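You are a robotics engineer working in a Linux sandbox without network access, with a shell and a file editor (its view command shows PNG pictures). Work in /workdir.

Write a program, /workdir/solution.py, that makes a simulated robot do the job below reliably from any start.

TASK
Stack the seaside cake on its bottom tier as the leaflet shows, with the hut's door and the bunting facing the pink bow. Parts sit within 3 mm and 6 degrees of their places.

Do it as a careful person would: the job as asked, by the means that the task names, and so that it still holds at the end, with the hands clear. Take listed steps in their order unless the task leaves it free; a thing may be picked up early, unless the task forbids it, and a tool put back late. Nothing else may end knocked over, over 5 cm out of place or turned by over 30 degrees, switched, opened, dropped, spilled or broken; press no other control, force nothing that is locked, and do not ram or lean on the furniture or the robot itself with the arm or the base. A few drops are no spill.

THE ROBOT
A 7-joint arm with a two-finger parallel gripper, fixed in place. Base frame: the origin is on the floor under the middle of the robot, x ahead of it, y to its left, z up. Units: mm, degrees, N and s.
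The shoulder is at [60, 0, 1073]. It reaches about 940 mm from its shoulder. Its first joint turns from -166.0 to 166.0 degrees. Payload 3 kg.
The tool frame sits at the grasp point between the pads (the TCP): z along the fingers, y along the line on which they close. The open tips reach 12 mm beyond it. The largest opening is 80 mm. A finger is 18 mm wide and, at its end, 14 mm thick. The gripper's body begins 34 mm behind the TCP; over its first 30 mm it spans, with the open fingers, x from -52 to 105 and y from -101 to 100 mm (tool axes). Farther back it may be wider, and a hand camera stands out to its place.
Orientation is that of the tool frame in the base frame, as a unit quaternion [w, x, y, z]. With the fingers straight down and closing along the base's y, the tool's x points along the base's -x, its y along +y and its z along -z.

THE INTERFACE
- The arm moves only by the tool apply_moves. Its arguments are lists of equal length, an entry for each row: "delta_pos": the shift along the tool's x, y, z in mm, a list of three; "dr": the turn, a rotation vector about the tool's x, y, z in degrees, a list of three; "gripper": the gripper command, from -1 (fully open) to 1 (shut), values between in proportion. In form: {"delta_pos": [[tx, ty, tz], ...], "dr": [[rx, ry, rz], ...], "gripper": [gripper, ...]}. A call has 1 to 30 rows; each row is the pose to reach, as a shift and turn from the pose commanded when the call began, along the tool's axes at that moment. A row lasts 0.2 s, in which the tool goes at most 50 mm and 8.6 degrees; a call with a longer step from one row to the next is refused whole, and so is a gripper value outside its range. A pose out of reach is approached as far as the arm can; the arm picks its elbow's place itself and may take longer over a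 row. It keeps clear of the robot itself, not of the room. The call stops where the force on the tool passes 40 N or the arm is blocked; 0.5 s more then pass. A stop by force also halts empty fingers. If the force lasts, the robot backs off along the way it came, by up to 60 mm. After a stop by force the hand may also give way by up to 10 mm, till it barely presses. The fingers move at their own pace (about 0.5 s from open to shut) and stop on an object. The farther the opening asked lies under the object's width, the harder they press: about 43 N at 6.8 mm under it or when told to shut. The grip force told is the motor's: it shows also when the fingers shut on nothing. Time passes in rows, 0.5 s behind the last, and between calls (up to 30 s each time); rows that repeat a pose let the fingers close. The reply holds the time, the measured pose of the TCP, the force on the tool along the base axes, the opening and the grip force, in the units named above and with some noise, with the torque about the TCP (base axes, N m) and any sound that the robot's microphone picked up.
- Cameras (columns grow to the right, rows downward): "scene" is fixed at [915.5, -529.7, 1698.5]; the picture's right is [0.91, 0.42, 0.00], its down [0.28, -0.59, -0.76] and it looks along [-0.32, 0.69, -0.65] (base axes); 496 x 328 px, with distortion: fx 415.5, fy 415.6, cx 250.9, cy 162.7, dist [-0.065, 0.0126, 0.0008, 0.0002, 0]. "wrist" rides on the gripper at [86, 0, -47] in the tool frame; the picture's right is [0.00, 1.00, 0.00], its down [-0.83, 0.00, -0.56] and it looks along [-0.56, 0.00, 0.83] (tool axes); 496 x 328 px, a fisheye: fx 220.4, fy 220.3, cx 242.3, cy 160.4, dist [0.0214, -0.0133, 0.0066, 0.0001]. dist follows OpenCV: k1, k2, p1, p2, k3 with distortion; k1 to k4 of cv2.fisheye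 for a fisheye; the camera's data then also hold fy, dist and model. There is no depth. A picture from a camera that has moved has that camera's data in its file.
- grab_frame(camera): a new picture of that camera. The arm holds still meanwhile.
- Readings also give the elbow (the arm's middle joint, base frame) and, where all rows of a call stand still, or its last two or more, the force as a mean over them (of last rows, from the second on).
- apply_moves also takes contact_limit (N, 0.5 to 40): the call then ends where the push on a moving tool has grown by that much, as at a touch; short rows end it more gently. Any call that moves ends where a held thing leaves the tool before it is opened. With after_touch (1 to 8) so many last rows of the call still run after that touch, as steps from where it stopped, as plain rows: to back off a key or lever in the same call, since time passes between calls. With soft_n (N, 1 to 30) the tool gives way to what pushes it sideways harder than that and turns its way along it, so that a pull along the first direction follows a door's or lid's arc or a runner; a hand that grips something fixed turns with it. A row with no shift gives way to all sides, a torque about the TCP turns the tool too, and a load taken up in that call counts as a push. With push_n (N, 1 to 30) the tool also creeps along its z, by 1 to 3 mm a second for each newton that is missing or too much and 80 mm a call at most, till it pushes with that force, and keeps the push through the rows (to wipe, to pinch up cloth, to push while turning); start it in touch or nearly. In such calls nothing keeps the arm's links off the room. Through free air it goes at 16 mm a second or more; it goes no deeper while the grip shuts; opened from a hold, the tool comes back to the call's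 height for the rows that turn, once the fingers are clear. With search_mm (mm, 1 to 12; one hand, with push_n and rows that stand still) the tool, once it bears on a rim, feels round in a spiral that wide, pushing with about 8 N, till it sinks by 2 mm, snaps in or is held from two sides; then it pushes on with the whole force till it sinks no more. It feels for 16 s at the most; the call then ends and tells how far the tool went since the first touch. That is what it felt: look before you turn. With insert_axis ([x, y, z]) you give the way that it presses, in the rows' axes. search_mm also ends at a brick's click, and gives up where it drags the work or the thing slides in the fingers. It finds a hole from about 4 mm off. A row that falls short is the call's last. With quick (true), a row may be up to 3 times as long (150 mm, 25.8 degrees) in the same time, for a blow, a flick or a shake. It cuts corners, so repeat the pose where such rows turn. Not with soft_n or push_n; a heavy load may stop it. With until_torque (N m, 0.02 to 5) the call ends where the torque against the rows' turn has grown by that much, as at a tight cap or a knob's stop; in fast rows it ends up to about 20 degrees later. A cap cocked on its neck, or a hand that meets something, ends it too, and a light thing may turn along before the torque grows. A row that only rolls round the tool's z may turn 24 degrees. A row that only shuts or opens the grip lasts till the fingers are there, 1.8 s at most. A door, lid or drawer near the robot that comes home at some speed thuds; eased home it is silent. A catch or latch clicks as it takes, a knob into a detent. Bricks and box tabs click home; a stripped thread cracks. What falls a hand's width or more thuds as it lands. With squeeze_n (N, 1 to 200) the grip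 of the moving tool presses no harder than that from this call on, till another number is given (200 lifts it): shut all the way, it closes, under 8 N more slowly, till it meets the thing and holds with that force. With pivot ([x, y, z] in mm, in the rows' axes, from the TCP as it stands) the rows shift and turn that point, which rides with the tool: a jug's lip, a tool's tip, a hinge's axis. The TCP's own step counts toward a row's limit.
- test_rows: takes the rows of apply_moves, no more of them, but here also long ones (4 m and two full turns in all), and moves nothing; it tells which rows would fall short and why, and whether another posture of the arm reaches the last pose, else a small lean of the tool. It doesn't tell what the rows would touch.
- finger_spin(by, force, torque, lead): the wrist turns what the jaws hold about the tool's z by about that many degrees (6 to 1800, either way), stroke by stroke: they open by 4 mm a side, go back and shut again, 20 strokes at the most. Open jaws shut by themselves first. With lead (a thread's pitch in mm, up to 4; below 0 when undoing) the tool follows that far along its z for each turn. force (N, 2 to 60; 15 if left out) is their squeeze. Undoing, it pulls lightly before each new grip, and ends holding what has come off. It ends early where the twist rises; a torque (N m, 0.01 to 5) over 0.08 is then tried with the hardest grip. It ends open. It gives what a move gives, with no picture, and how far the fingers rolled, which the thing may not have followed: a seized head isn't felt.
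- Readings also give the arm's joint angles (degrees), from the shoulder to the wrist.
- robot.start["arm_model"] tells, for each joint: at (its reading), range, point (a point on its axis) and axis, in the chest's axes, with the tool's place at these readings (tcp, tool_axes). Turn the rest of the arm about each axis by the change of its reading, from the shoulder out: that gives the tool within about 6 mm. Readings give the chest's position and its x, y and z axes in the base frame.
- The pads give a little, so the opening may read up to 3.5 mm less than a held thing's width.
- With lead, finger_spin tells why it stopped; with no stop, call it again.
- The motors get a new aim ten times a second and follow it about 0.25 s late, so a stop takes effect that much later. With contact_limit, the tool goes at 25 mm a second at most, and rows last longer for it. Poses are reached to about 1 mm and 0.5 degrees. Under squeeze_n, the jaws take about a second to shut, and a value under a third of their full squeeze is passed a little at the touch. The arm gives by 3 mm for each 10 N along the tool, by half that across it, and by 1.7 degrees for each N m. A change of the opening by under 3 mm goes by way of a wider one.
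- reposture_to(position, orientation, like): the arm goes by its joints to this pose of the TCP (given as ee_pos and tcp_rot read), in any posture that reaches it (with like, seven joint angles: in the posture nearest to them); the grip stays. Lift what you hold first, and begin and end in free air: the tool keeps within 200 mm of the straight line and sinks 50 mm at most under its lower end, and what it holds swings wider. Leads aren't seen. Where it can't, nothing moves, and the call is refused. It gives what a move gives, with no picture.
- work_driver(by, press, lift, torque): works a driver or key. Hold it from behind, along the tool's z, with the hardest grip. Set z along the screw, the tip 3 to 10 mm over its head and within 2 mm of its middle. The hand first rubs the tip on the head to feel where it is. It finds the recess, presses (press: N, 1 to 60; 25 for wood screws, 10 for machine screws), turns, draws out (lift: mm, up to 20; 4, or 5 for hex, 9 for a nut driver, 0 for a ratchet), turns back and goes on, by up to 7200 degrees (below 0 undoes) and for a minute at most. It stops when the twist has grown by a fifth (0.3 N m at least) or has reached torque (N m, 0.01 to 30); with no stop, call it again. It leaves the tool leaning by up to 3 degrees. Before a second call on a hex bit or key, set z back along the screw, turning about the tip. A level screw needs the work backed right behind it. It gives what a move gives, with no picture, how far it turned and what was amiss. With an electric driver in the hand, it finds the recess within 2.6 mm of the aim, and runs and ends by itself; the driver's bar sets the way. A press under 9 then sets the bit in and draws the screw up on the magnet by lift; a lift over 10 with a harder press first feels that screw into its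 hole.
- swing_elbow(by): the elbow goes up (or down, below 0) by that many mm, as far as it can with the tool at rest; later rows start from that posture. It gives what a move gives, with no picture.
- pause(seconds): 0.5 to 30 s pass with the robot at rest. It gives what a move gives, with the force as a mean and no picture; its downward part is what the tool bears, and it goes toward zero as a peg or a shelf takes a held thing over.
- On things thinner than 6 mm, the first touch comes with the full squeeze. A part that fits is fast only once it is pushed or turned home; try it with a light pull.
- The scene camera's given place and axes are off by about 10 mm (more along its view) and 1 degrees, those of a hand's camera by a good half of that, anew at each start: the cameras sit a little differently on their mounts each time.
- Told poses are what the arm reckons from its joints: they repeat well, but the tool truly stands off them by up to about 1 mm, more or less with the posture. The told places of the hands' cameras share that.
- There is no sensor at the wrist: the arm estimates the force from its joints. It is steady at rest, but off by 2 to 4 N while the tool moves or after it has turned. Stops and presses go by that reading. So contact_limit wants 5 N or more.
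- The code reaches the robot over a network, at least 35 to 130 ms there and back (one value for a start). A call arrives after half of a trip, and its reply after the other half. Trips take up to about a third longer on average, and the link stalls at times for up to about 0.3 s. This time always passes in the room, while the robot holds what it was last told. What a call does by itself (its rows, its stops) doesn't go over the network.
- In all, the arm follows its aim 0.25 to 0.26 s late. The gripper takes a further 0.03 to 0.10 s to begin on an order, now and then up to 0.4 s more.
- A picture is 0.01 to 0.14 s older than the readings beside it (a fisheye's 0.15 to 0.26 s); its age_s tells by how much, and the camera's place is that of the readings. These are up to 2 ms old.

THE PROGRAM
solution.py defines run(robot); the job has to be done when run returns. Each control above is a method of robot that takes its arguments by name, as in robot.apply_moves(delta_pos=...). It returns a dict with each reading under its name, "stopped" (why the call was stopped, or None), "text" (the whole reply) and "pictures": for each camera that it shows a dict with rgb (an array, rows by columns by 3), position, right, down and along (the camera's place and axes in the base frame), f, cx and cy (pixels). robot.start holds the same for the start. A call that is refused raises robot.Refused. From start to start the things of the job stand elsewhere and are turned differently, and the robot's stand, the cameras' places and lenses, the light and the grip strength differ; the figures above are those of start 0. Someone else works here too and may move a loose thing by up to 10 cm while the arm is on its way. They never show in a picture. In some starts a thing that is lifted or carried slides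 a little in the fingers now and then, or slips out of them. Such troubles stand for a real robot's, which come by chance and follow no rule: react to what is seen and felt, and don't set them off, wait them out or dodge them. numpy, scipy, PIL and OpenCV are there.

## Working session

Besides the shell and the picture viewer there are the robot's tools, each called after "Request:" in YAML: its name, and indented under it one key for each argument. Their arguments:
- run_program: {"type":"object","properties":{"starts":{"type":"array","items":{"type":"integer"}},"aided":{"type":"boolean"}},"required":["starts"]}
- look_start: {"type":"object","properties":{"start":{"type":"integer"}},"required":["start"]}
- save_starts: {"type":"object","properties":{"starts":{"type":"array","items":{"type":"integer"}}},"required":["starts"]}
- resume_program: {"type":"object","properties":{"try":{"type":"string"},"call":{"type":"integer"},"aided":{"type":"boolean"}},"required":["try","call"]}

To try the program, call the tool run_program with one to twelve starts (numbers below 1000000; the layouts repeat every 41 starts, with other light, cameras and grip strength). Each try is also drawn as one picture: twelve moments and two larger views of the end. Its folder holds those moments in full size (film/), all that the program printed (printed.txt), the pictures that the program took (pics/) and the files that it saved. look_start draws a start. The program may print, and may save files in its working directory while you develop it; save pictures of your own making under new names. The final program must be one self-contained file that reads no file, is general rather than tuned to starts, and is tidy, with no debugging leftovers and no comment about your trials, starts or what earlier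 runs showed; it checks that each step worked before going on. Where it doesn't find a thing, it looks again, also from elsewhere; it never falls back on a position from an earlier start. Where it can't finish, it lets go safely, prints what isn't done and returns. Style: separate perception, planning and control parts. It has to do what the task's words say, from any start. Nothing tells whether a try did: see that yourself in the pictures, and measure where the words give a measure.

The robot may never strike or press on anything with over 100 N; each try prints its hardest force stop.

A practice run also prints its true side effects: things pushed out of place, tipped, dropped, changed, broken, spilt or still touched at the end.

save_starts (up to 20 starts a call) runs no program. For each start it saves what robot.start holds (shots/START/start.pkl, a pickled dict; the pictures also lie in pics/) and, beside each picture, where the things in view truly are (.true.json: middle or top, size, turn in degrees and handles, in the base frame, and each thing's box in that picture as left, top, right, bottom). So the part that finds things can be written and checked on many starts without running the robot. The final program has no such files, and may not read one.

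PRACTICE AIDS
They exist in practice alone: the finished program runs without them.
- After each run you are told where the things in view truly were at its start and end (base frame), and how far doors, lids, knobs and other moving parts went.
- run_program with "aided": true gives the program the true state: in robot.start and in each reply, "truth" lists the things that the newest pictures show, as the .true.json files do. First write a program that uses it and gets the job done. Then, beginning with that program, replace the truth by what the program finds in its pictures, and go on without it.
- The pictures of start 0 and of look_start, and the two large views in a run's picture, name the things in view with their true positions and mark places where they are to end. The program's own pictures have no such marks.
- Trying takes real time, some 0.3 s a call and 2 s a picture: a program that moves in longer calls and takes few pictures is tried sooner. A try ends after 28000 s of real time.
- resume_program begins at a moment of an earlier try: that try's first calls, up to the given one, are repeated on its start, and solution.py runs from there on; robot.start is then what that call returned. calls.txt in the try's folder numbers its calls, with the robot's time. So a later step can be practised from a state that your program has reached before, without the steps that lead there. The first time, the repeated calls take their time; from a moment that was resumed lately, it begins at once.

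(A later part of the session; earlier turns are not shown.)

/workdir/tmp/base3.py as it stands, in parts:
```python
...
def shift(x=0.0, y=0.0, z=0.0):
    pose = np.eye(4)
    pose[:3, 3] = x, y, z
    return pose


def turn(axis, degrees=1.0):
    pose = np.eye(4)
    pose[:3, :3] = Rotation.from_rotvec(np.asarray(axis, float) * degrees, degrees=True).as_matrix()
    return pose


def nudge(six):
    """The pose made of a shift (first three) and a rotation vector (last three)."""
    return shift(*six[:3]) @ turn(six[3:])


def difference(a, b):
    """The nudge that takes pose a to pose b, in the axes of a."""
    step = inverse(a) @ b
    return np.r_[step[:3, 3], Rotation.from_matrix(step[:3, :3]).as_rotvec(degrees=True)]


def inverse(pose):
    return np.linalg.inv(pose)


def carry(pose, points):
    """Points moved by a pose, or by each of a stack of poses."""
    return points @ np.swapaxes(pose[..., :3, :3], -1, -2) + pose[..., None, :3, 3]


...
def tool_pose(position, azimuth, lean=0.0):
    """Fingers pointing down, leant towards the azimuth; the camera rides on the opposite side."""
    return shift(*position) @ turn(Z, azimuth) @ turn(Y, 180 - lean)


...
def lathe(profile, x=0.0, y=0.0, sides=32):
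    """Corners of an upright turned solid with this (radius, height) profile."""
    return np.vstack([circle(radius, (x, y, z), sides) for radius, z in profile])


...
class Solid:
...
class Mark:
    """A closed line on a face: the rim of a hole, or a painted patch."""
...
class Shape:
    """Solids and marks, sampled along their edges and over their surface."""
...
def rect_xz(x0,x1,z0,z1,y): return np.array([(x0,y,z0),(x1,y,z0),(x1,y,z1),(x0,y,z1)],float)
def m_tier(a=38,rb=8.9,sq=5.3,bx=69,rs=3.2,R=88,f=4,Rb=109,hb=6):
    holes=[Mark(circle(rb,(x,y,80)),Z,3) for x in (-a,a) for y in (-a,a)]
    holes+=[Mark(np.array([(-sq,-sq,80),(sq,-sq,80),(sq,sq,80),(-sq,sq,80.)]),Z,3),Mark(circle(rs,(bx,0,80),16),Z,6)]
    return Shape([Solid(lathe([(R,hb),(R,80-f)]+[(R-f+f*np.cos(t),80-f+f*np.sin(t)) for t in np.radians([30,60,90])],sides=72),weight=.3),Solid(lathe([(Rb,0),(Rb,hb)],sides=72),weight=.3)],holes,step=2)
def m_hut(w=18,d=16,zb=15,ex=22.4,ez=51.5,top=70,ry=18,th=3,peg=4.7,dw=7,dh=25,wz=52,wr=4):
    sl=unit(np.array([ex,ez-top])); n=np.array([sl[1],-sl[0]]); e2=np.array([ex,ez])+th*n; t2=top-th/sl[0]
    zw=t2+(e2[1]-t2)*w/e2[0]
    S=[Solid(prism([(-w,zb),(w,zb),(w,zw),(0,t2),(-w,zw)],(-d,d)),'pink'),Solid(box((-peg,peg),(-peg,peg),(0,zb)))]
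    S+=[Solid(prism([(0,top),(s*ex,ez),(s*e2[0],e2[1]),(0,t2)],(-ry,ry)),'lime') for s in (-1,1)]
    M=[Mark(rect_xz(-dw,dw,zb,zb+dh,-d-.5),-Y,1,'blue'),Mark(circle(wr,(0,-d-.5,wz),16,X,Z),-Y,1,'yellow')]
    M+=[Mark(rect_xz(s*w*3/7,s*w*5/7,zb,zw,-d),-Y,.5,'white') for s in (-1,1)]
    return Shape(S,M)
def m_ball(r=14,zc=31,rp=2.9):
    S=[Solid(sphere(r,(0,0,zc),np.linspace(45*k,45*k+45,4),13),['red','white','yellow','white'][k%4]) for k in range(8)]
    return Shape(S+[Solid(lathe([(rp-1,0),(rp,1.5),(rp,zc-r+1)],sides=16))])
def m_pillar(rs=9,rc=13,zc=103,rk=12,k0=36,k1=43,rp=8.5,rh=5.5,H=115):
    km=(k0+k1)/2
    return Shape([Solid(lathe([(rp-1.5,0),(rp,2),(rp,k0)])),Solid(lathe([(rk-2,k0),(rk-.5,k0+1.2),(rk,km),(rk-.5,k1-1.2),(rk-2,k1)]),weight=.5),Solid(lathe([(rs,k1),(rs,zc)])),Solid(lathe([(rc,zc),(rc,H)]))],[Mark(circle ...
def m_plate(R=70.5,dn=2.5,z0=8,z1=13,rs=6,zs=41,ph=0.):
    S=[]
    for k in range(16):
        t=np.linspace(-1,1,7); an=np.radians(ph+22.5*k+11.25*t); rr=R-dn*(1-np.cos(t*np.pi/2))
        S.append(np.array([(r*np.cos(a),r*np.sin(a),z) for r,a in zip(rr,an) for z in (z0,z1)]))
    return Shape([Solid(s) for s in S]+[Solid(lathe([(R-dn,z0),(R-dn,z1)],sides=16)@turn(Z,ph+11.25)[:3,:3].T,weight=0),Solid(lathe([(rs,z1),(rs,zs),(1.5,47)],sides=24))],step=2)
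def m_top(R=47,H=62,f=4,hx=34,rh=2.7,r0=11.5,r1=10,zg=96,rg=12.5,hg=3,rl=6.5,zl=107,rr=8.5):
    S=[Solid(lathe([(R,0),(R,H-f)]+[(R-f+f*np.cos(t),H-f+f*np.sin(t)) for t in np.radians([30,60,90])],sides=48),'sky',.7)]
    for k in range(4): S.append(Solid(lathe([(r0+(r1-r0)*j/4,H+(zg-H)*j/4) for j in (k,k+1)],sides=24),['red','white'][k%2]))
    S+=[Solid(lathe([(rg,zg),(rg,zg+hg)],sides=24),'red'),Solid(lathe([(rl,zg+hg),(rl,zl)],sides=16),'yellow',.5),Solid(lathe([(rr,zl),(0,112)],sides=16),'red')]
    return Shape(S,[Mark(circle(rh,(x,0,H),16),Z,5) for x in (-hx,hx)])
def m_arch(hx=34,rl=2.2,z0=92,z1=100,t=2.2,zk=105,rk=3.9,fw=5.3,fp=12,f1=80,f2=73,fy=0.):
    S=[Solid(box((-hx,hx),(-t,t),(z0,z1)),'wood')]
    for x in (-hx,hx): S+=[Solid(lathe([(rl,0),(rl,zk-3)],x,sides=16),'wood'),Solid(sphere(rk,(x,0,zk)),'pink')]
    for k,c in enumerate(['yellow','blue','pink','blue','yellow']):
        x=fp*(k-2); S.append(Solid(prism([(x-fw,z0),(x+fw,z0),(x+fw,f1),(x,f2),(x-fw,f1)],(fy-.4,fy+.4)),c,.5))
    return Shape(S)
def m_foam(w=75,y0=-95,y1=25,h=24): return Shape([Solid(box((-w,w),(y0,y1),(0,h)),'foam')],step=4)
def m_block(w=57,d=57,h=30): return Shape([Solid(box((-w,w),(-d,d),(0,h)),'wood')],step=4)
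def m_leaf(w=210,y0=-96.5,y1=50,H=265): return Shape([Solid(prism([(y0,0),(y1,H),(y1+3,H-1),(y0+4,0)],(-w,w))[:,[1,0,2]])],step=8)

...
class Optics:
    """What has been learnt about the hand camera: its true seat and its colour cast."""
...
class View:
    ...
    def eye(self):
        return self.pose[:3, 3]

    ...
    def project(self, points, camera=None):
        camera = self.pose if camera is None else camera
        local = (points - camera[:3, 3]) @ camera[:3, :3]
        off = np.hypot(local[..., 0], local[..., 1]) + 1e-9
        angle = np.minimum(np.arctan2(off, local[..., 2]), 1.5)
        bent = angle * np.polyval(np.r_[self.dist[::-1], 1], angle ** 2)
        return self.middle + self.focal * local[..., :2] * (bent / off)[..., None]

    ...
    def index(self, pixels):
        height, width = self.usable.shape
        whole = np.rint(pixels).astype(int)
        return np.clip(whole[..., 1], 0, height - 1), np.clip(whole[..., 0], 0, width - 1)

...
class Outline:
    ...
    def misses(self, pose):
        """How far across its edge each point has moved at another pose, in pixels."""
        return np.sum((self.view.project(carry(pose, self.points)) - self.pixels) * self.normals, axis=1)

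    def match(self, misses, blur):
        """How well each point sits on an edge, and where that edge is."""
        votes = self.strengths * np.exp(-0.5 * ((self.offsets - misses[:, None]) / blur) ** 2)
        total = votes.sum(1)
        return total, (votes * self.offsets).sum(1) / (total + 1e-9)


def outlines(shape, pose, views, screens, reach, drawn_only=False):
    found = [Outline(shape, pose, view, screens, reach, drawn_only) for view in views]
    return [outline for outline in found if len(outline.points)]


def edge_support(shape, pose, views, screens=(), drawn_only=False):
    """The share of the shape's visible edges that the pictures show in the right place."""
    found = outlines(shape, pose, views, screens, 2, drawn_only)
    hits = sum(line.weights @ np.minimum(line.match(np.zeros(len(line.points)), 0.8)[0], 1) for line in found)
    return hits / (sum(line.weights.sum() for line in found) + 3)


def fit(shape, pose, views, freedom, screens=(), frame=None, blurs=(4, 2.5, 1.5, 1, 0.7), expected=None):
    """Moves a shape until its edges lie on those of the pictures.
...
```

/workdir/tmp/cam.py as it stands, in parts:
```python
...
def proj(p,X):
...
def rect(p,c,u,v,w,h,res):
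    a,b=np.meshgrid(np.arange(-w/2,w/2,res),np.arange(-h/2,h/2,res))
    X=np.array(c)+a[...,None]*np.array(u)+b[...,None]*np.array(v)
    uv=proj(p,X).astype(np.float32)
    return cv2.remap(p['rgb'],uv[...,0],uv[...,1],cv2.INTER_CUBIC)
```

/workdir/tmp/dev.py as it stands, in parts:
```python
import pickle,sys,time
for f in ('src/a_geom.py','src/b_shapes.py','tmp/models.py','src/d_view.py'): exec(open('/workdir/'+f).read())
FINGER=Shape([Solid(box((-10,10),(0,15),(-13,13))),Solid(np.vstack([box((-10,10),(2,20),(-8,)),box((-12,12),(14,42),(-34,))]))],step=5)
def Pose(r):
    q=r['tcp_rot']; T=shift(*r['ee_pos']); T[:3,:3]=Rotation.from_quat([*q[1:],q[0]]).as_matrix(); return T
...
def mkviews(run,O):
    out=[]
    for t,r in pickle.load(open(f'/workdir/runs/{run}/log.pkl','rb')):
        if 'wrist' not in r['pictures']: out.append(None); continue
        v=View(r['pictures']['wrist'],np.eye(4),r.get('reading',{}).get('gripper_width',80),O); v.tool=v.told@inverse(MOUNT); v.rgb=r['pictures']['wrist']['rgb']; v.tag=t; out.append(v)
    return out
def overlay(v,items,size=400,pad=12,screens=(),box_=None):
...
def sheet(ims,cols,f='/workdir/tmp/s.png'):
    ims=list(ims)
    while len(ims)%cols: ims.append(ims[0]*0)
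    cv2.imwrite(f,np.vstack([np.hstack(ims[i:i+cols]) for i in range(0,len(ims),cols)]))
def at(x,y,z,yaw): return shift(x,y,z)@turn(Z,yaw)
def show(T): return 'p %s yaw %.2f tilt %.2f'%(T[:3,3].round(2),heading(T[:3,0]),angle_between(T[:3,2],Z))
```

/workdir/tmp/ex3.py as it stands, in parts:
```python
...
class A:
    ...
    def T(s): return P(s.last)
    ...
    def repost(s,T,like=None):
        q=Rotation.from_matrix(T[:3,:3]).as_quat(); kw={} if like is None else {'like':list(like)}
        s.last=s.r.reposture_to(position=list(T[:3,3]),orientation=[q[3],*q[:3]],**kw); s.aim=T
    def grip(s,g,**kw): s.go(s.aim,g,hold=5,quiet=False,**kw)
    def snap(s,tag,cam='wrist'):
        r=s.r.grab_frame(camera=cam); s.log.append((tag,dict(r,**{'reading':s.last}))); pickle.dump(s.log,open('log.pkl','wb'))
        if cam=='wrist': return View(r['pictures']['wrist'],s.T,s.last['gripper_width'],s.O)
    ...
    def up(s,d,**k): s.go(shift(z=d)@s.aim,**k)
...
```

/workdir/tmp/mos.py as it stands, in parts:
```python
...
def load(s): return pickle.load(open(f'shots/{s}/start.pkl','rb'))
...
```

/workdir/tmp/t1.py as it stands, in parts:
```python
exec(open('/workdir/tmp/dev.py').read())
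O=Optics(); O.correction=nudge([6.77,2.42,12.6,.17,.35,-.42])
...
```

```bash
cd /workdir; head -6 runs/008_start24/printed.txt | cut -c1-200; python3 - <<'E'
exec(open('/workdir/tmp/dev.py').read())
log=pickle.load(open('runs/008_start24/log.pkl','rb'))
ims=[]
for i,(t,r) in enumerate(log):
    if t=='under':
        p=r['pictures']['scene']; import sys; sys.path.insert(0,'tmp'); from cam import proj
        c=proj(p,carry(Pose(r['reading']),np.array([[0,0,30.]]))[0]); k=2.3
        im=cv2.warpAffine(p['rgb'][:,:,::-1],np.array([[k,0,200-k*c[0]],[0,k,200-k*c[1]]]),(400,400),flags=cv2.INTER_CUBIC)
    elif i in (10,11,17,18): im=cv2.resize(r['pictures']['wrist']['rgb'][::-1,::-1,::-1][:,90:418],(400,400))
    else: continue
    cv2.putText(im,str(i)+t,(5,18),0,0.6,(0,0,255),2); ims.append(im)
sheet(ims,5); print([(i,t) for i,(t,r) in enumerate(log)])
E
```

```text
go [335. 594. 770.] t 38.2 [334.9, 594.0, 770.3] F [0.5, -0.4, -1.0] w 11.2 40.8 j [ 71  44  -6 101   8  35  70]  
go [335. 594. 800.] t 40.2 [334.4, 593.9, 799.6] F [0.3, -0.1, -1.9] w 11.2 41.3 j [ 71  40  -7 102   7  38  71]  
show t 51.4 [690.1, -279.9, 1479.7] F [-2.8, 0.1, -1.2] w 11.2 41.3 j [ -93   23   89   99 -160   72  119]  
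go [ 690. -280. 1480.] t 54.5 [690.4, -278.7, 1481.9] F [-4.0, -0.3, -0.4] w 11.2 40.8 j [ -91   24   87   99 -164   75  119]  {'out of reach, approached as far as the arm can': 'row 1 (row 1: joint 5
go [335. 594. 765.] t 67.7 [334.6, 594.3, 770.4] F [-0.4, -1.1, 0.4] w 11.2 41.2 j [ 68  44  -3 101   3  35  73] stopped in row 6: the force on the tool changed by as much as was asked; the commanded 
go [334.6 594.3 770.4] t 69.9 [334.6, 594.2, 770.3] F [-0.1, -0.7, 0.1] w 80.1 0.2 j [ 68  44  -3 101   3  35  73]  
[(0, 'pil'), (1, 'pil'), (2, 'pil'), (3, 'pil'), (4, 'pil'), (5, 'plate'), (6, 'plate'), (7, 'plate'), (8, 'plate'), (9, 'plate'), (10, 'plate_held'), (11, 'plate_held'), (12, 'under'), (13, 'under'), (14, 'under'), (15, 'plate_held'), (16, 'top'), (17, 'top_held'), (18, 'top_held'), (19, 'under'), (20, 'under'), (21, 'top_held'), (22, 'fingers'), (23, 'fingers'), (24, 'fingers'), (25, 'fingers'), (26, 'fingers')]
```

View /workdir/tmp/s.png

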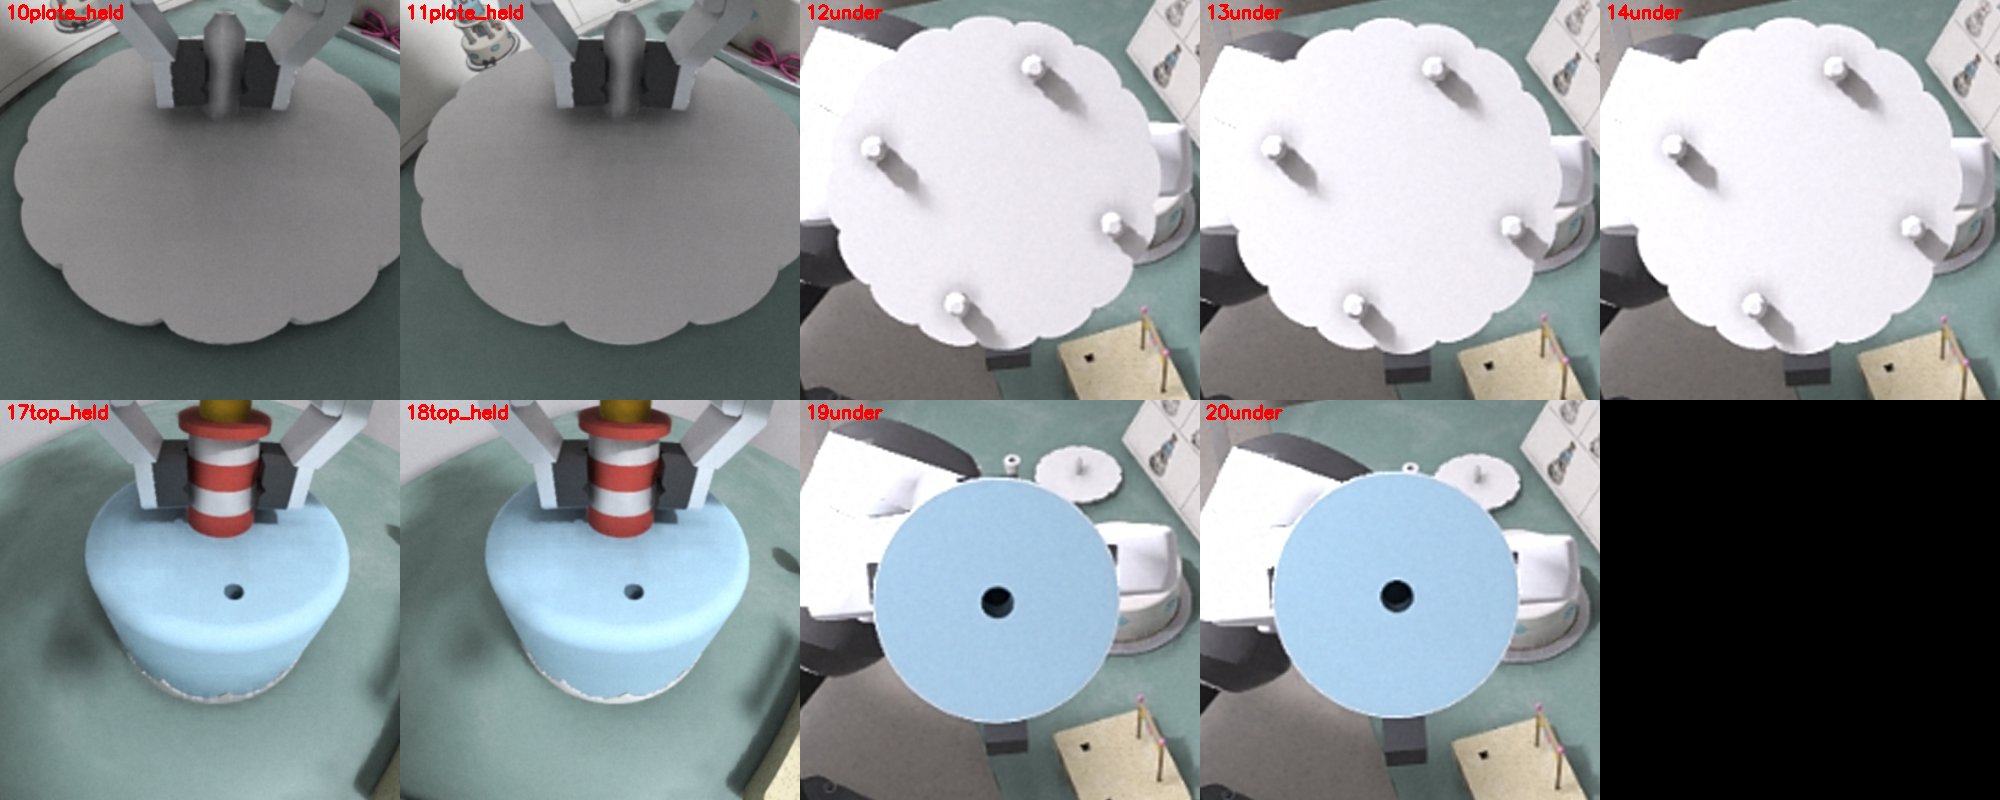

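```bash
cd /workdir; cat > tmp/t2.py <<'E'
exec(open('/workdir/tmp/dev.py').read())
O=Optics(); O.correction=nudge([6.77,2.42,12.6,.17,.35,-.42])
V=mkviews('008_start24',O)
v=V[6]; an=np.radians(np.arange(0,360,1.)); rr=np.arange(60,80,.1)
P=np.stack([335+rr[None]*np.cos(an)[:,None],594+rr[None]*np.sin(an)[:,None],np.full((360,200),753.)],-1)
im=cv2.remap(v.tones,v.project(P).astype(np.float32),None,cv2.INTER_LINEAR)[...,0]
e=rr[np.argmin(np.diff(cv2.GaussianBlur(im,(0,0),2),axis=1),axis=1)]
F=np.fft.rfft(e)/180; print(abs(F[:40]).round(2)); k=10+np.argmax(abs(F[10:30])); print(k,'phase',-np.degrees(np.angle(F[k]))/k)
G=F.copy(); G[:5]=0; e2=np.fft.irfft(G*180)+e.mean(); print(e2.reshape(k,-1).mean(0).round(2) if 360%k==0 else e2[:50].round(1))
import sys; sys.path.insert(0,'tmp'); from cam import rect
log=pickle.load(open('runs/008_start24/log.pkl','rb')); r=log[14][1]; T=Pose(r['reading'])
im=rect(r['pictures']['scene'],carry(T,np.array([[0,0,22.]]))[0],T[:3,0],T[:3,1],200,200,.3)
im2=rect(r['pictures']['scene'],carry(T,np.array([[0,0,30.]]))[0],T[:3,0],T[:3,1],200,200,.3)
cv2.imwrite('tmp/s.png',(255*(np.hstack([im,im2])/255.)**3).astype(np.uint8)[:,:,::-1])
E
python3 tmp/t2.py
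```

```text
[1.4527e+02 5.5000e-01 3.0000e-02 2.0000e-02 2.0000e-02 4.0000e-02
 2.0000e-02 0.0000e+00 1.0000e-02 2.0000e-02 1.0000e-02 1.0000e-02
 1.0000e-02 3.0000e-02 2.0000e-02 7.0000e-02 9.9000e-01 7.0000e-02
 4.0000e-02 1.0000e-02 0.0000e+00 3.0000e-02 2.0000e-02 1.0000e-02
 1.0000e-02 3.0000e-02 1.0000e-02 1.0000e-02 2.0000e-02 3.0000e-02
 1.0000e-02 3.0000e-02 2.6000e-01 6.0000e-02 4.0000e-02 3.0000e-02
 1.0000e-02 1.0000e-02 2.0000e-02 2.0000e-02]
16 phase -10.635958946288078
[71.  71.  71.1 71.9 72.1 72.8 73.  73.1 73.2 73.3 73.3 73.3 73.3 73.3
 73.3 73.2 73.2 73.1 72.6 72.5 71.5 71.5 71.4 71.4 71.5 71.8 72.2 72.5
 72.8 73.  73.1 73.2 73.3 73.4 73.4 73.4 73.5 73.2 73.1 73.  72.9 72.4
 72.3 71.8 71.3 71.1 71.1 71.4 71.9 72.3]
```

View /workdir/tmp/s.png

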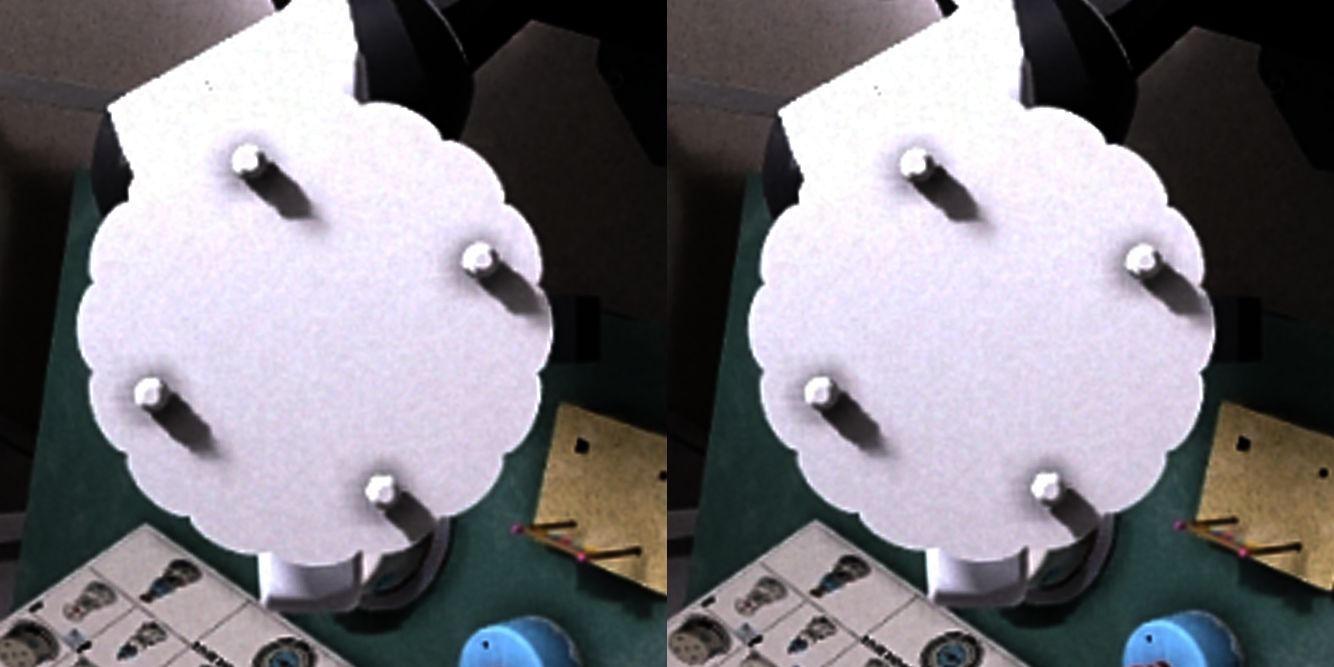

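```bash
cd /workdir; cat >> tmp/dev.py <<'E'
import inspect
from scipy.spatial import cKDTree
def dimfit(m,groups,free,start=None,blurs=(4,3,2,1.5,1,1,.7,.7),screens=()):
    """groups: [pose, views, freedom]"""
    P={k:float(p.default) for k,p in inspect.signature(m).parameters.items()}; P.update(start or {}); P0=dict(P)
    for b in blurs:
        s=m(**P); trees=[]
        for k in free:
            s2=m(**{**P,k:P[k]+.02}); trees.append((cKDTree(s2.edge_points),s2.edge_points))
        n=len(free)+6*len(groups); N=np.zeros((n,n)); g=np.zeros(n)
        for i,k in enumerate(free): N[i,i]+=1/9; g[i]-=(P[k]-P0[k])/9
        for gi,G in enumerate(groups):
            pose,views,fr=G; o=len(free)+6*gi; N[o:o+6,o:o+6]+=np.diag(1/np.square(fr)); C=shift(*carry(pose,s.centre[None])[0])
            for l in outlines(s,pose,views,screens,int(2.5*b+1.5)):
                J=np.zeros((n,len(l.points)))
                for i,(t,pts) in enumerate(trees):
                    d,j=t.query(l.points); J[i]=np.sum((l.view.project(carry(pose,pts[j]))-l.pixels)*l.normals,1)/.02*(d<.08)
                for i in range(6): J[o+i]=l.misses(C@nudge(.01*np.eye(6)[i])@inverse(C)@pose)/.01
                tot,tg=l.match(np.zeros(len(l.points)),b); w=l.weights*tot/(tot+.25)/b**2
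                N+=(J*w)@J.T; g+=(J*w)@tg
        x=np.linalg.solve(N,g)*1.3
        for i,k in enumerate(free): P[k]+=x[i]
        for gi,G in enumerate(groups):
            C=shift(*carry(G[0],s.centre[None])[0]); o=len(free)+6*gi; G[0]=C@nudge(x[o:o+6])@inverse(C)@G[0]
    s=m(**P); sd=np.sqrt(np.diag(np.linalg.inv(N)))
    print(m.__name__,' '.join('%s=%.2f(%.2f)'%(k,P[k],sd[i]) for i,k in enumerate(free)))
    for G in groups: print('    ',show(G[0]),round(edge_support(s,G[0],G[1],screens),2))
    return s
E
cat > tmp/t3.py <<'E'
exec(open('/workdir/tmp/dev.py').read())
O=Optics(); O.correction=nudge([6.77,2.42,12.6,.17,.35,-.42])
V=mkviews('006_start24',O); W=mkviews('008_start24',O); U=mkviews('004_start24',O); W5=mkviews('005_start24',O)
F=[5,5,.001,.001,.001,5]; ims=[]
def go(m,G,free,show_,**k):
    s=dimfit(m,G,free.split(),**k); ims.extend(overlay(G[g][1][i],[(s,G[g][0])],330) for g,i in show_); return s
go(m_tier,[[at(507,367,740.8,-128.4),V[:7],F]],'a rb sq bx rs R f Rb hb',[(0,1)])
go(m_hut,[[at(346.2,223.1,740.2,-62),V[7:9],F]],'w d zb ex ez top ry th dw dh wz wr',[(0,0)])
go(m_ball,[[at(788,79,740,-177),[V[22],V[23],V[17],V[15],V[16]],F]],'r zc rp',[(0,1)])
go(m_top,[[at(732.3,257.7,740.3,4),V[18:22]+[V[24],W[16]],F]],'R H f hx rh r0 r1 zg rg hg rl zl rr',[(0,1),(0,5)],start=dict(R=49))
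foam=[[at(661.4,115.6,740.3,-44.5),V[13:18],F]]
sf=go(m_foam,foam,'w y0 y1 h',[(0,0)],start=dict(y0=-103))
go(m_arch,[[at(660.2,114.7,744.5,-44.5),V[13:18],[5,5,.001,3,3,3]]],'hx rl z0 z1 t zk rk fw fp f1 f2 fy',[(0,1)],screens=[(sf,foam[0][0])])
go(m_plate,[[at(335,594,740.3,56),W[5:10],F],[at(335,594,740.3,56),W5[10:12],F]],'R dn z0 z1 rs zs',[(0,0),(0,3),(1,1)],start=dict(R=71,z1=15,z0=10))
blk=[[at(283,417,740.3,-45),W[:5],F]]
sb=go(m_block,blk,'w d h',[(0,4)],start=dict(w=60,d=60))
go(m_pillar,[[at(x,y,744.3,0),W[:5],[5,5,.001,2,2,.001]] for x,y in ((238,417),(283,372),(283,462),(328,417))],'rs rc zc rk k0 k1 rp rh H',[(0,4),(3,0)],screens=[(sb,blk[0][0])])
go(m_leaf,[[at(582,655,740.3,-41),U[:9],F]],'w y1 H',[(0,0)])
sheet(ims,5)
E
python3 tmp/t3.py
```

```text
m_tier a=38.02(0.01) rb=8.97(0.01) sq=5.13(0.03) bx=68.97(0.05) rs=2.93(0.04) R=89.77(0.07) f=5.27(0.20) Rb=109.40(0.20) hb=9.79(0.87)
     p [506.95 366.69 740.8 ] yaw -128.43 tilt 0.00 0.93
m_hut w=17.94(0.08) d=15.97(0.13) zb=16.20(0.28) ex=22.36(0.07) ez=50.97(0.18) top=70.75(0.14) ry=18.17(0.06) th=2.77(0.10) dw=7.34(0.10) dh=26.04(0.28) wz=52.74(0.23) wr=4.28(0.12)
     p [346.05 223.03 740.2 ] yaw -62.06 tilt 0.00 0.73
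m_ball r=14.21(0.02) zc=30.74(0.04) rp=2.67(0.10)
     p [787.86  79.19 740.  ] yaw -177.57 tilt 0.00 0.71
m_top R=50.11(0.03) H=62.37(0.05) f=6.06(0.13) hx=33.88(0.04) rh=2.56(0.03) r0=11.89(0.04) r1=10.15(0.05) zg=96.47(0.05) rg=13.00(0.03) hg=3.12(0.06) rl=7.28(0.09) zl=106.45(0.07) rr=9.18(0.04)
     p [732.37 257.8  740.3 ] yaw 4.14 tilt 0.00 0.79
m_foam w=74.94(0.05) y0=-103.97(1.95) y1=25.98(1.95) h=24.65(0.07)
     p [660.68 114.91 740.3 ] yaw -44.46 tilt 0.00 0.8
m_arch hx=34.16(0.02) rl=2.39(0.02) z0=91.62(0.05) z1=100.31(0.04) t=0.07(0.04) zk=104.70(0.07) rk=4.11(0.04) fw=5.86(0.05) fp=11.93(0.03) f1=80.84(0.21) f2=73.18(0.21) fy=-1.80(0.07)
     p [659.2  113.42 744.5 ] yaw -44.58 tilt 0.31 0.62
m_plate R=72.82(0.03) dn=-0.96(0.03) z0=10.35(0.08) z1=13.59(0.03) rs=6.11(0.04) zs=42.18(0.15)
     p [335.47 593.59 740.3 ] yaw 56.75 tilt 0.00 0.52
     p [338.73 594.26 740.3 ] yaw 57.43 tilt 0.00 0.47
m_block w=57.83(0.05) d=57.94(0.06) h=30.75(0.14)
     p [283.53 416.47 740.3 ] yaw -44.43 tilt 0.00 0.54
m_pillar rs=9.73(0.02) rc=12.60(0.02) zc=104.56(0.08) rk=13.18(0.04) k0=36.46(0.24) k1=46.21(0.12) rp=8.51(3.00) rh=5.36(0.02) H=115.68(0.03)
     p [238.57 416.1  744.3 ] yaw 0.00 tilt 0.11 0.7
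     p [284.01 371.2  744.3 ] yaw 0.00 tilt 0.10 0.7
     p [283.5  461.34 744.3 ] yaw 0.00 tilt 0.31 0.7
     p [328.89 416.48 744.3 ] yaw -0.00 tilt 0.23 0.69
m_leaf w=210.93(0.09) y1=53.71(0.25) H=265.70(0.08)
     p [583.56 654.13 740.3 ] yaw -40.22 tilt 0.00 0.61
```

View /workdir/tmp/s.png

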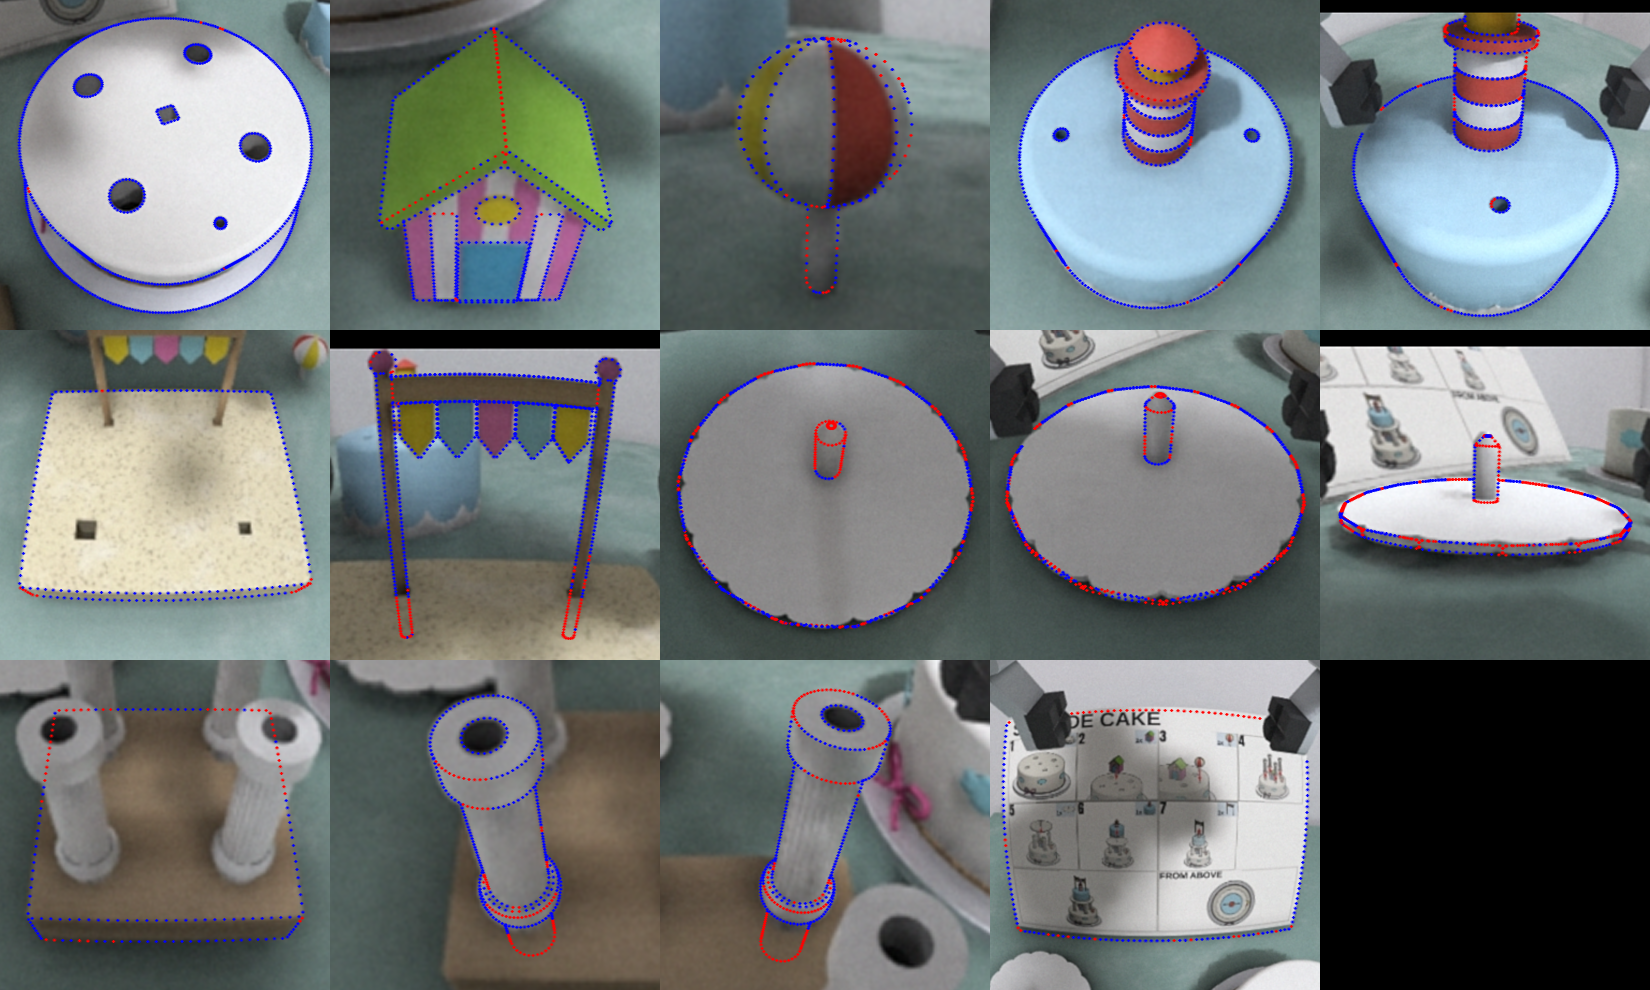

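```bash
cd /workdir; python3 - <<'E'
s=open('tmp/models.py').read()
s=s.replace("rb=8.9,sq=5.3,bx=69,rs=3.2,R=88,f=4,Rb=109,hb=6","rb=9,sq=5.2,bx=69,rs=3.0,R=90,f=5,Rb=109.5,hb=8")
s=s.replace("zb=15,ex=22.4,ez=51.5,top=70,ry=18,th=3,peg=4.7,dw=7,dh=25,wz=52,wr=4","zb=16,ex=22.4,ez=50.8,top=70.5,ry=18.1,th=2.8,peg=4.7,dw=7.2,dh=26,wz=52.5,wr=4.2")
s=s.replace("r=14,zc=31,rp=2.9","r=14.1,zc=30.8,rp=2.6")
s=s.replace("rs=9,rc=13,zc=103,rk=12,k0=36,k1=43,rp=8.5,rh=5.5,H=115","rs=9.6,rc=12.6,zc=104.3,rk=13,k0=36.5,k1=45.5,rp=8.5,rh=5.4,H=115.3")
s=s.replace("R=47,H=62,f=4,hx=34,rh=2.7,r0=11.5,r1=10,zg=96,rg=12.5,hg=3,rl=6.5,zl=107,rr=8.5","R=50,H=62.2,f=6,hx=34,rh=2.6,r0=12,r1=10.1,zg=96.3,rg=13,hg=3,rl=7.2,zl=106.3,rr=9.1")
s=s.replace("rl=2.2,z0=92,z1=100,t=2.2,zk=105,rk=3.9,fw=5.3,fp=12,f1=80,f2=73,fy=0.","rl=2.3,z0=91.8,z1=100.2,t=2.,zk=104.8,rk=4,fw=5.6,fp=12,f1=80.8,f2=73.2,fy=0.")
s=s.replace("w=75,y0=-95,y1=25,h=24","w=75,y0=-105,y1=25,h=24.5").replace("w=57,d=57,h=30","w=58,d=58,h=30.5").replace("y1=50,H=265","y1=54,H=265.5")
a=s.index('def m_plate'); b=s.index('def m_top')
s=s[:a]+'''def m_plate(R=73,dn=2.6,z0=9,z1=13.5,rs=6,zs=42):
    an=np.radians(np.arange(0,360,2.8125)); rr=R-dn*(1-np.abs(np.cos(8*an)))
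    ring=lambda z: np.stack([rr*np.cos(an),rr*np.sin(an),0*an+z],1)
    return Shape([Solid(lathe([(R-dn,z0),(R-dn,z1)],sides=48),weight=0),Solid(lathe([(rs,z1),(rs,zs),(1.5,47)],sides=24))],[Mark(ring(z1),Z),Mark(ring(z0),Z,.3)],step=2)
'''+s[b:]
open('tmp/models.py','w').write(s)
E
cat src/a_geom.py src/b_shapes.py tmp/models.py src/d_view.py tmp/kin.py tmp/ex3.py > tmp/base3.py; cat >> tmp/base3.py <<'E'
TIER=m_tier()
def resync(a,line_to,frm):
    d=line_to[:3,3]-frm[:3,3]; k=(a.T[:3,3]-frm[:3,3])@d/(d@d); a.aim=shift(*(k*d))@frm
def press(a,dz,lim,step=2,**kw):
    frm=a.aim; to=shift(z=-dz)@frm; a.go(to,step=step,contact_limit=lim,quiet=False,**kw)
    if a.last['stopped']: resync(a,to,frm)
def pick(a,s,pose,h,az,fr,op=-1,lift=40):
    vs=[a.at(pose[:3,3]+[0,0,h+70],az+k,0,'pre') for k in (60,0)]
    pose=fit(s,pose,vs,fr); print('found',show(pose),edge_support(s,pose,vs))
    c=carry(pose,np.array([[0,0,h]]))[0]; G=tool_pose(c,az)
    a.go(shift(z=25)@G,op); a.go(G,hold=2,step=10); v=a.snap('open'); p2=fit(s,pose,[v],[1,1,.3,.01,.01,1]); print('near',show(p2))
    a.grip(1,squeeze_n=20); a.up(lift,step=10,hold=2); v=a.snap('held')
    ex=a.T@inverse(G)@pose; p3=fit(s,ex,[v],[2,2,2,2,2,2],frame=a.T); H=inverse(a.T)@p3
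    print('in hand change',difference(a.T,p3@inverse(ex)@a.T).round(2),edge_support(s,p3,[v]))
    return H
def hover(a,s,H,goal,depth,tier,off=(0,0)):
    a.up(max(0,1000-a.aim[2,3])); G=goal@inverse(H); a.go(shift(z=max(1000-G[2,3],depth+30))@G)
    G=shift(z=depth+5)@G; a.go(shift(z=10)@G); a.go(G,hold=2,step=5); v=a.snap('hover')
    p=fit(s,a.T@H,[v],[1,1,1,1,1,1],frame=a.T); t=fit(TIER,tier,[v],[1,1,.3,.01,.01,.5],screens=[(s,p)])
    g=t@inverse(tier)@goal; e=g[:3,3]-p[:3,3]; print('hover: tier',show(t),'part',show(p),'err',e.round(2))
    a.go(shift(e[0]+off[0],e[1]+off[1],6)@a.aim); a.up(-6,hold=2,step=3); print(' moved',(a.T[:3,3]-v.tool[:3,3]).round(2))
    return e[2]
E
cp tmp/base3.py solution.py; cat >> solution.py <<'E'
def run(robot):
    a=A(robot); F=[3,3,1,.01,.01,3]
    tier=at(506.95,366.69,740.8,-128.43)
    a.repost(tool_pose([346,224,950],27))
    s=m_hut(); H=pick(a,s,at(346,223,740.2,-62),42,-62,F)
    hover(a,s,H,tier@shift(z=80-16),16,tier); press(a,25,6); a.snap('in'); a.grip(0,squeeze_n=200); a.up(80)
    a.go(tool_pose([788,79,950],10))
    s=m_ball(); H=pick(a,s,at(788,79,740,-177.5),31,10,F)
    hover(a,s,H,tier@shift(69,0,80-17)@turn(Z,-30),17,tier); press(a,26,6); a.snap('in'); a.grip(-.2,squeeze_n=200); a.up(150)
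    s=m_pillar()
    for k,((x,y),(u,w)) in enumerate(zip(((238.5,416),(284,371),(283.5,461.3),(329,416.5)),((-38,-38),(-38,38),(38,-38),(38,38)))):
        a.go(tool_pose([x,y,1000],45))
        H=pick(a,s,at(x,y,744.3,45),108,45,[3,3,1,1,1,.01],op=-.15,lift=60)
        hover(a,s,H,tier@shift(u,w,80-36.5)@turn(Z,180),36.5,tier,off=(0.7*k,0)); press(a,46,6); a.snap('in'); a.grip(-.15,squeeze_n=200); a.up(100)
    a.at([480,340,1000],30,0,'done')
E
```

```text
(no output)
```

Request:
run_program:
  starts: [24]
  aided: true

```text
start 24: the program ran to its end; ended at 205 s after 134 calls; force stops 0; side effects: none; picture: runs/009_start24/film.png
truly, at the start (base frame, mm): bottom tier middle [506.0, 368.0, 780.0], turned -129.0 degrees; cake pillar middle [238.0, 417.0, 801.0], turned -45.0 degrees; cake pillar middle [283.0, 372.0, 801.0], turned -45.0 degrees; cake pillar middle [283.0, 462.0, 801.0], turned -45.0 degrees; cake pillar middle [328.0, 417.0, 801.0], turned -45.0 degrees; separator plate middle [335.0, 594.0, 763.0], turned 56.0 degrees; top tier middle [732.0, 259.0, 796.0], turned 4.0 degrees; beach hut middle [346.0, 224.0, 775.0], turned -63.0 degrees; beach ball middle [788.0, 79.0, 762.0], turned -177.0 degrees; bunting arch middle [658.0, 114.0, 799.0], turned -45.0 degrees; leaflet middle [582.0, 655.0, 873.0], turned -41.0 degrees
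truly, at the end (base frame, mm): bottom tier middle [506.0, 368.0, 780.0], turned -129.0 degrees; cake pillar middle [238.0, 417.0, 801.0], turned -45.0 degrees; cake pillar middle [283.0, 372.0, 801.0], turned -45.0 degrees; cake pillar middle [283.0, 462.0, 801.0], turned -45.0 degrees; cake pillar middle [328.0, 417.0, 801.0], turned -45.0 degrees; separator plate middle [335.0, 594.0, 763.0], turned 56.0 degrees; top tier middle [732.0, 259.0, 796.0], turned 4.0 degrees; beach hut middle [526.0, 396.0, 840.0], turned -124.0 degrees; beach ball middle [788.0, 79.0, 762.0], turned -177.0 degrees; bunting arch middle [658.0, 114.0, 799.0], turned -45.0 degrees; leaflet middle [582.0, 655.0, 873.0], turned -41.0 degrees
  -5]  
go [471.9 377.8 987.1] t 170.9 [462.8, 361.2, 1067.7] F [-1.5, 0.3, -1.0] w 46.2 0.0 j [-15  -2  56 121   2  60 -15]  
go [ 329.   416.5 1000. ] t 172.3 [317.6, 390.5, 1079.8] F [0.9, -0.1, -0.4] w 46.2 0.1 j [ -3 -26  55 132  23  65 -10]  
go [329.  416.5 922.3] t 174.9 [317.6, 391.0, 1002.8] F [0.7, -0.8, 2.0] w 46.2 0.0 j [  6 -13  50 139  13  50 -62]  
go [329.  416.5 922.3] t 177.6 [317.6, 390.7, 1002.6] F [-0.5, 0.7, -1.2] w 46.2 0.0 j [ -5 -17  61 139  20  52  -7]  
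found p [328.7  415.95 744.76] yaw 45.00 tilt 0.20 0.6587780436007088
go [328.6 416.3 877.8] t 178.8 [317.0, 390.4, 958.7] F [-0.5, 0.3, -0.2] w 46.2 0.0 j [-10 -10  66 142  14  43  -2]  
go [328.6 416.3 852.8] t 180.3 [317.1, 390.5, 933.5] F [-0.9, -0.2, -0.2] w 46.2 0.0 j [-14  -3  70 143   5  38   4]  
near p [328.52 416.1  744.99] yaw 44.99 tilt 0.21
go [328.6 416.3 852.8] t 183.9 [317.1, 390.5, 933.5] F [-1.0, -0.2, -0.3] w 0.0 5.8 j [-14  -3  70 143   5  38   4]  
go [328.6 416.3 912.8] t 186.3 [316.7, 390.5, 994.0] F [-1.0, 0.2, -1.0] w 0.0 5.8 j [ -6 -17  62 139  19  50  -7]  
in hand change [ 1.49 -2.96  0.38 -2.77  0.07 -0.1 ] 0.07965074704193041
go [ 328.6  416.3 1000. ] t 187.6 [317.9, 390.1, 1081.0] F [-0.2, -0.5, -1.8] w 0.0 6.3 j [ -1 -24  53 132  22  65  -9]  
go [ 511.7  316.3 1000. ] t 189.4 [506.9, 302.5, 1080.1] F [0.4, -0.9, 0.3] w 0.0 5.8 j [-16  -3  50 120   1  61 -21]  
go [511.7 316.3 944. ] t 190.4 [506.0, 302.7, 1024.4] F [-1.5, 0.4, -0.8] w 0.0 5.4 j [-15   2  50 125  -4  53 -18]  
go [511.7 316.3 934. ] t 192.0 [506.0, 302.1, 1014.3] F [-1.3, -0.4, 0.5] w 0.0 6.3 j [-14   3  50 126  -5  52 -17]  
hover: tier p [506.68 366.23 740.44] yaw -128.53 tilt 0.00 part p [506.68 305.33 905.09] yaw 55.08 tilt 1.69 err [   6.05    7.5  -121.15]
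go [519.8 323.8 940. ] t 193.0 [513.9, 310.7, 1020.1] F [-1.4, -0.7, -1.6] w 0.0 6.4 j [-14   5  50 123  -7  54 -15]  
go [519.8 323.8 934. ] t 194.6 [513.5, 310.6, 1013.9] F [-1.0, 0.5, -0.4] w 0.0 6.0 j [-14   5  49 123  -8  53 -15]  
 moved [ 7.5  8.5 -0.4]
go [519.8 323.8 888. ] t 200.0 [514.0, 310.4, 968.2] F [0.1, -0.5, 1.9] w 0.0 6.3 j [-12  11  47 126 -14  47 -10]  
go [519.8 323.8 888. ] t 202.1 [514.0, 310.4, 968.3] F [0.2, -0.6, 1.7] w 45.9 0.1 j [-12  11  47 126 -14  47 -10]  
go [519.8 323.8 988. ] t 203.2 [514.3, 310.4, 1068.9] F [1.0, -1.1, -0.5] w 45.9 0.0 j [-14   0  48 119  -2  60 -19]  
go [ 480.  340. 1000.] t 204.8 [472.7, 324.1, 1080.2] F [0.4, -0.7, -1.2] w 45.9 0.0 j [-12  -7  49 122   6  62   0]
```

```bash
cd /workdir; head -20 runs/009_start24/printed.txt | cut -c1-330;  python3 - <<'E'
exec(open('/workdir/tmp/dev.py').read())
log=pickle.load(open('runs/009_start24/log.pkl','rb'))
sheet([r['pictures']['wrist']['rgb'][::-1,::-1,::-1][:,60:440] for t,r in log[:8]],4)
E
```

```text
found p [346.65 222.83 739.94] yaw -62.09 tilt 0.00 0.8022612646415817
near p [346.77 223.25 739.78] yaw -62.10 tilt 0.00
go [346.6 222.8 781.9] t 12.9 [346.3, 222.8, 782.0] F [-1.5, 2.2, -4.1] w 31.6 20.2 j [ 59  14 -14 160  27   7  80]  
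in hand change [ 0.02  0.16 -0.34  0.41 -0.88  0.24] 0.8777387723841803
go [ 506.8  366.8 1000. ] t 20.4 [499.4, 359.8, 1000.9] F [-2.9, 2.7, -7.6] w 31.6 19.6 j [-74 -99  68 114  90 112 119]  {'out of reach, approached as far as the arm can': 'row 9 (row 9: joint 2, 7 at its end (1 is at the shoulder); short by 10.0 mm and 3.0 degrees)'}
go [506.8 366.8 877.5] t 22.1 [500.6, 358.8, 960.9] F [-3.2, 2.4, -6.6] w 31.6 19.7 j [-72 -99  74 116  92 108 119]  {'out of reach, approached as far as the arm can': 'row 2 (row 2: joint 2, 7 at its end (1 is at the shoulder); short by 22.0 mm and 0.0 degrees)'}
go [506.8 366.8 867.5] t 23.5 [500.6, 358.9, 950.7] F [-2.6, 3.4, -7.2] w 31.6 20.1 j [-71 -96  77 116  90 104 119]  
hover: tier p [505.87 367.17 740.51] yaw -128.40 tilt 0.00 part p [500.71 357.8  909.1 ] yaw -124.97 tilt 1.09 err [   5.16    9.37 -104.59]
go [512.  376.1 873.5] t 24.5 [502.1, 362.1, 953.7] F [-2.5, 2.6, -8.0] w 31.6 19.7 j [-72 -99  75 115  92 107 119]  {'out of reach, approached as far as the arm can': 'row 1 (row 1: joint 2, 7 at its end (1 is at the shoulder); short by 7.0 mm and 0.0 degrees)'}
go [512.  376.1 867.5] t 26.1 [502.7, 362.2, 948.0] F [-2.3, 2.7, -7.3] w 31.6 19.3 j [-71 -94  78 116  89 102 119]  
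 moved [ 2.1  3.3 -2.7]
go [512.  376.1 842.5] t 29.3 [502.7, 362.5, 923.0] F [0.2, 1.1, -0.3] w 31.6 19.7 j [-70 -94  81 116  90  99 119]  
go [512.  376.1 842.5] t 31.4 [502.7, 362.4, 923.0] F [0.3, 1.1, 0.0] w 39.8 0.0 j [-70 -94  81 116  90  99 119]  
go [512.  376.1 922.5] t 32.5 [502.3, 361.6, 1002.3] F [-0.5, 0.8, -0.6] w 39.8 0.1 j [-72 -90  73 113  84 105 119]  
go [788.  79. 950.] t 36.7 [797.1, 84.0, 1029.8] F [3.5, -3.2, 6.8] w 39.8 0.0 j [-135  -70   95   63   69   95  -32]  
go [788.  79. 841.] t 39.4 [797.0, 83.3, 920.2] F [4.7, -5.5, 11.1] w 39.8 0.1 j [-132  -74  102   71   71   84  -94]  
go [788.  79. 841.] t 42.1 [797.1, 83.5, 920.3] F [2.8, -3.7, 7.8] w 39.8 0.1 j [-132  -76  100   71   73   85  -34]  
found p [788.08  78.34 741.11] yaw -176.53 tilt 0.00 0.8319134040586929
go [788.1  78.3 797.1] t 43.4 [797.3, 82.4, 876.1] F [3.1, -2.6, 8.5] w 79.8 0.1 j [-132  -80  101   71   76   83  -35]  
go [788.1  78.3 772.1] t 45.0 [797.1, 82.6, 851.3] F [3.7, -3.5, 9.0] w 79.8 0.1 j [-132  -81  103   71   77   81  -35]  
```

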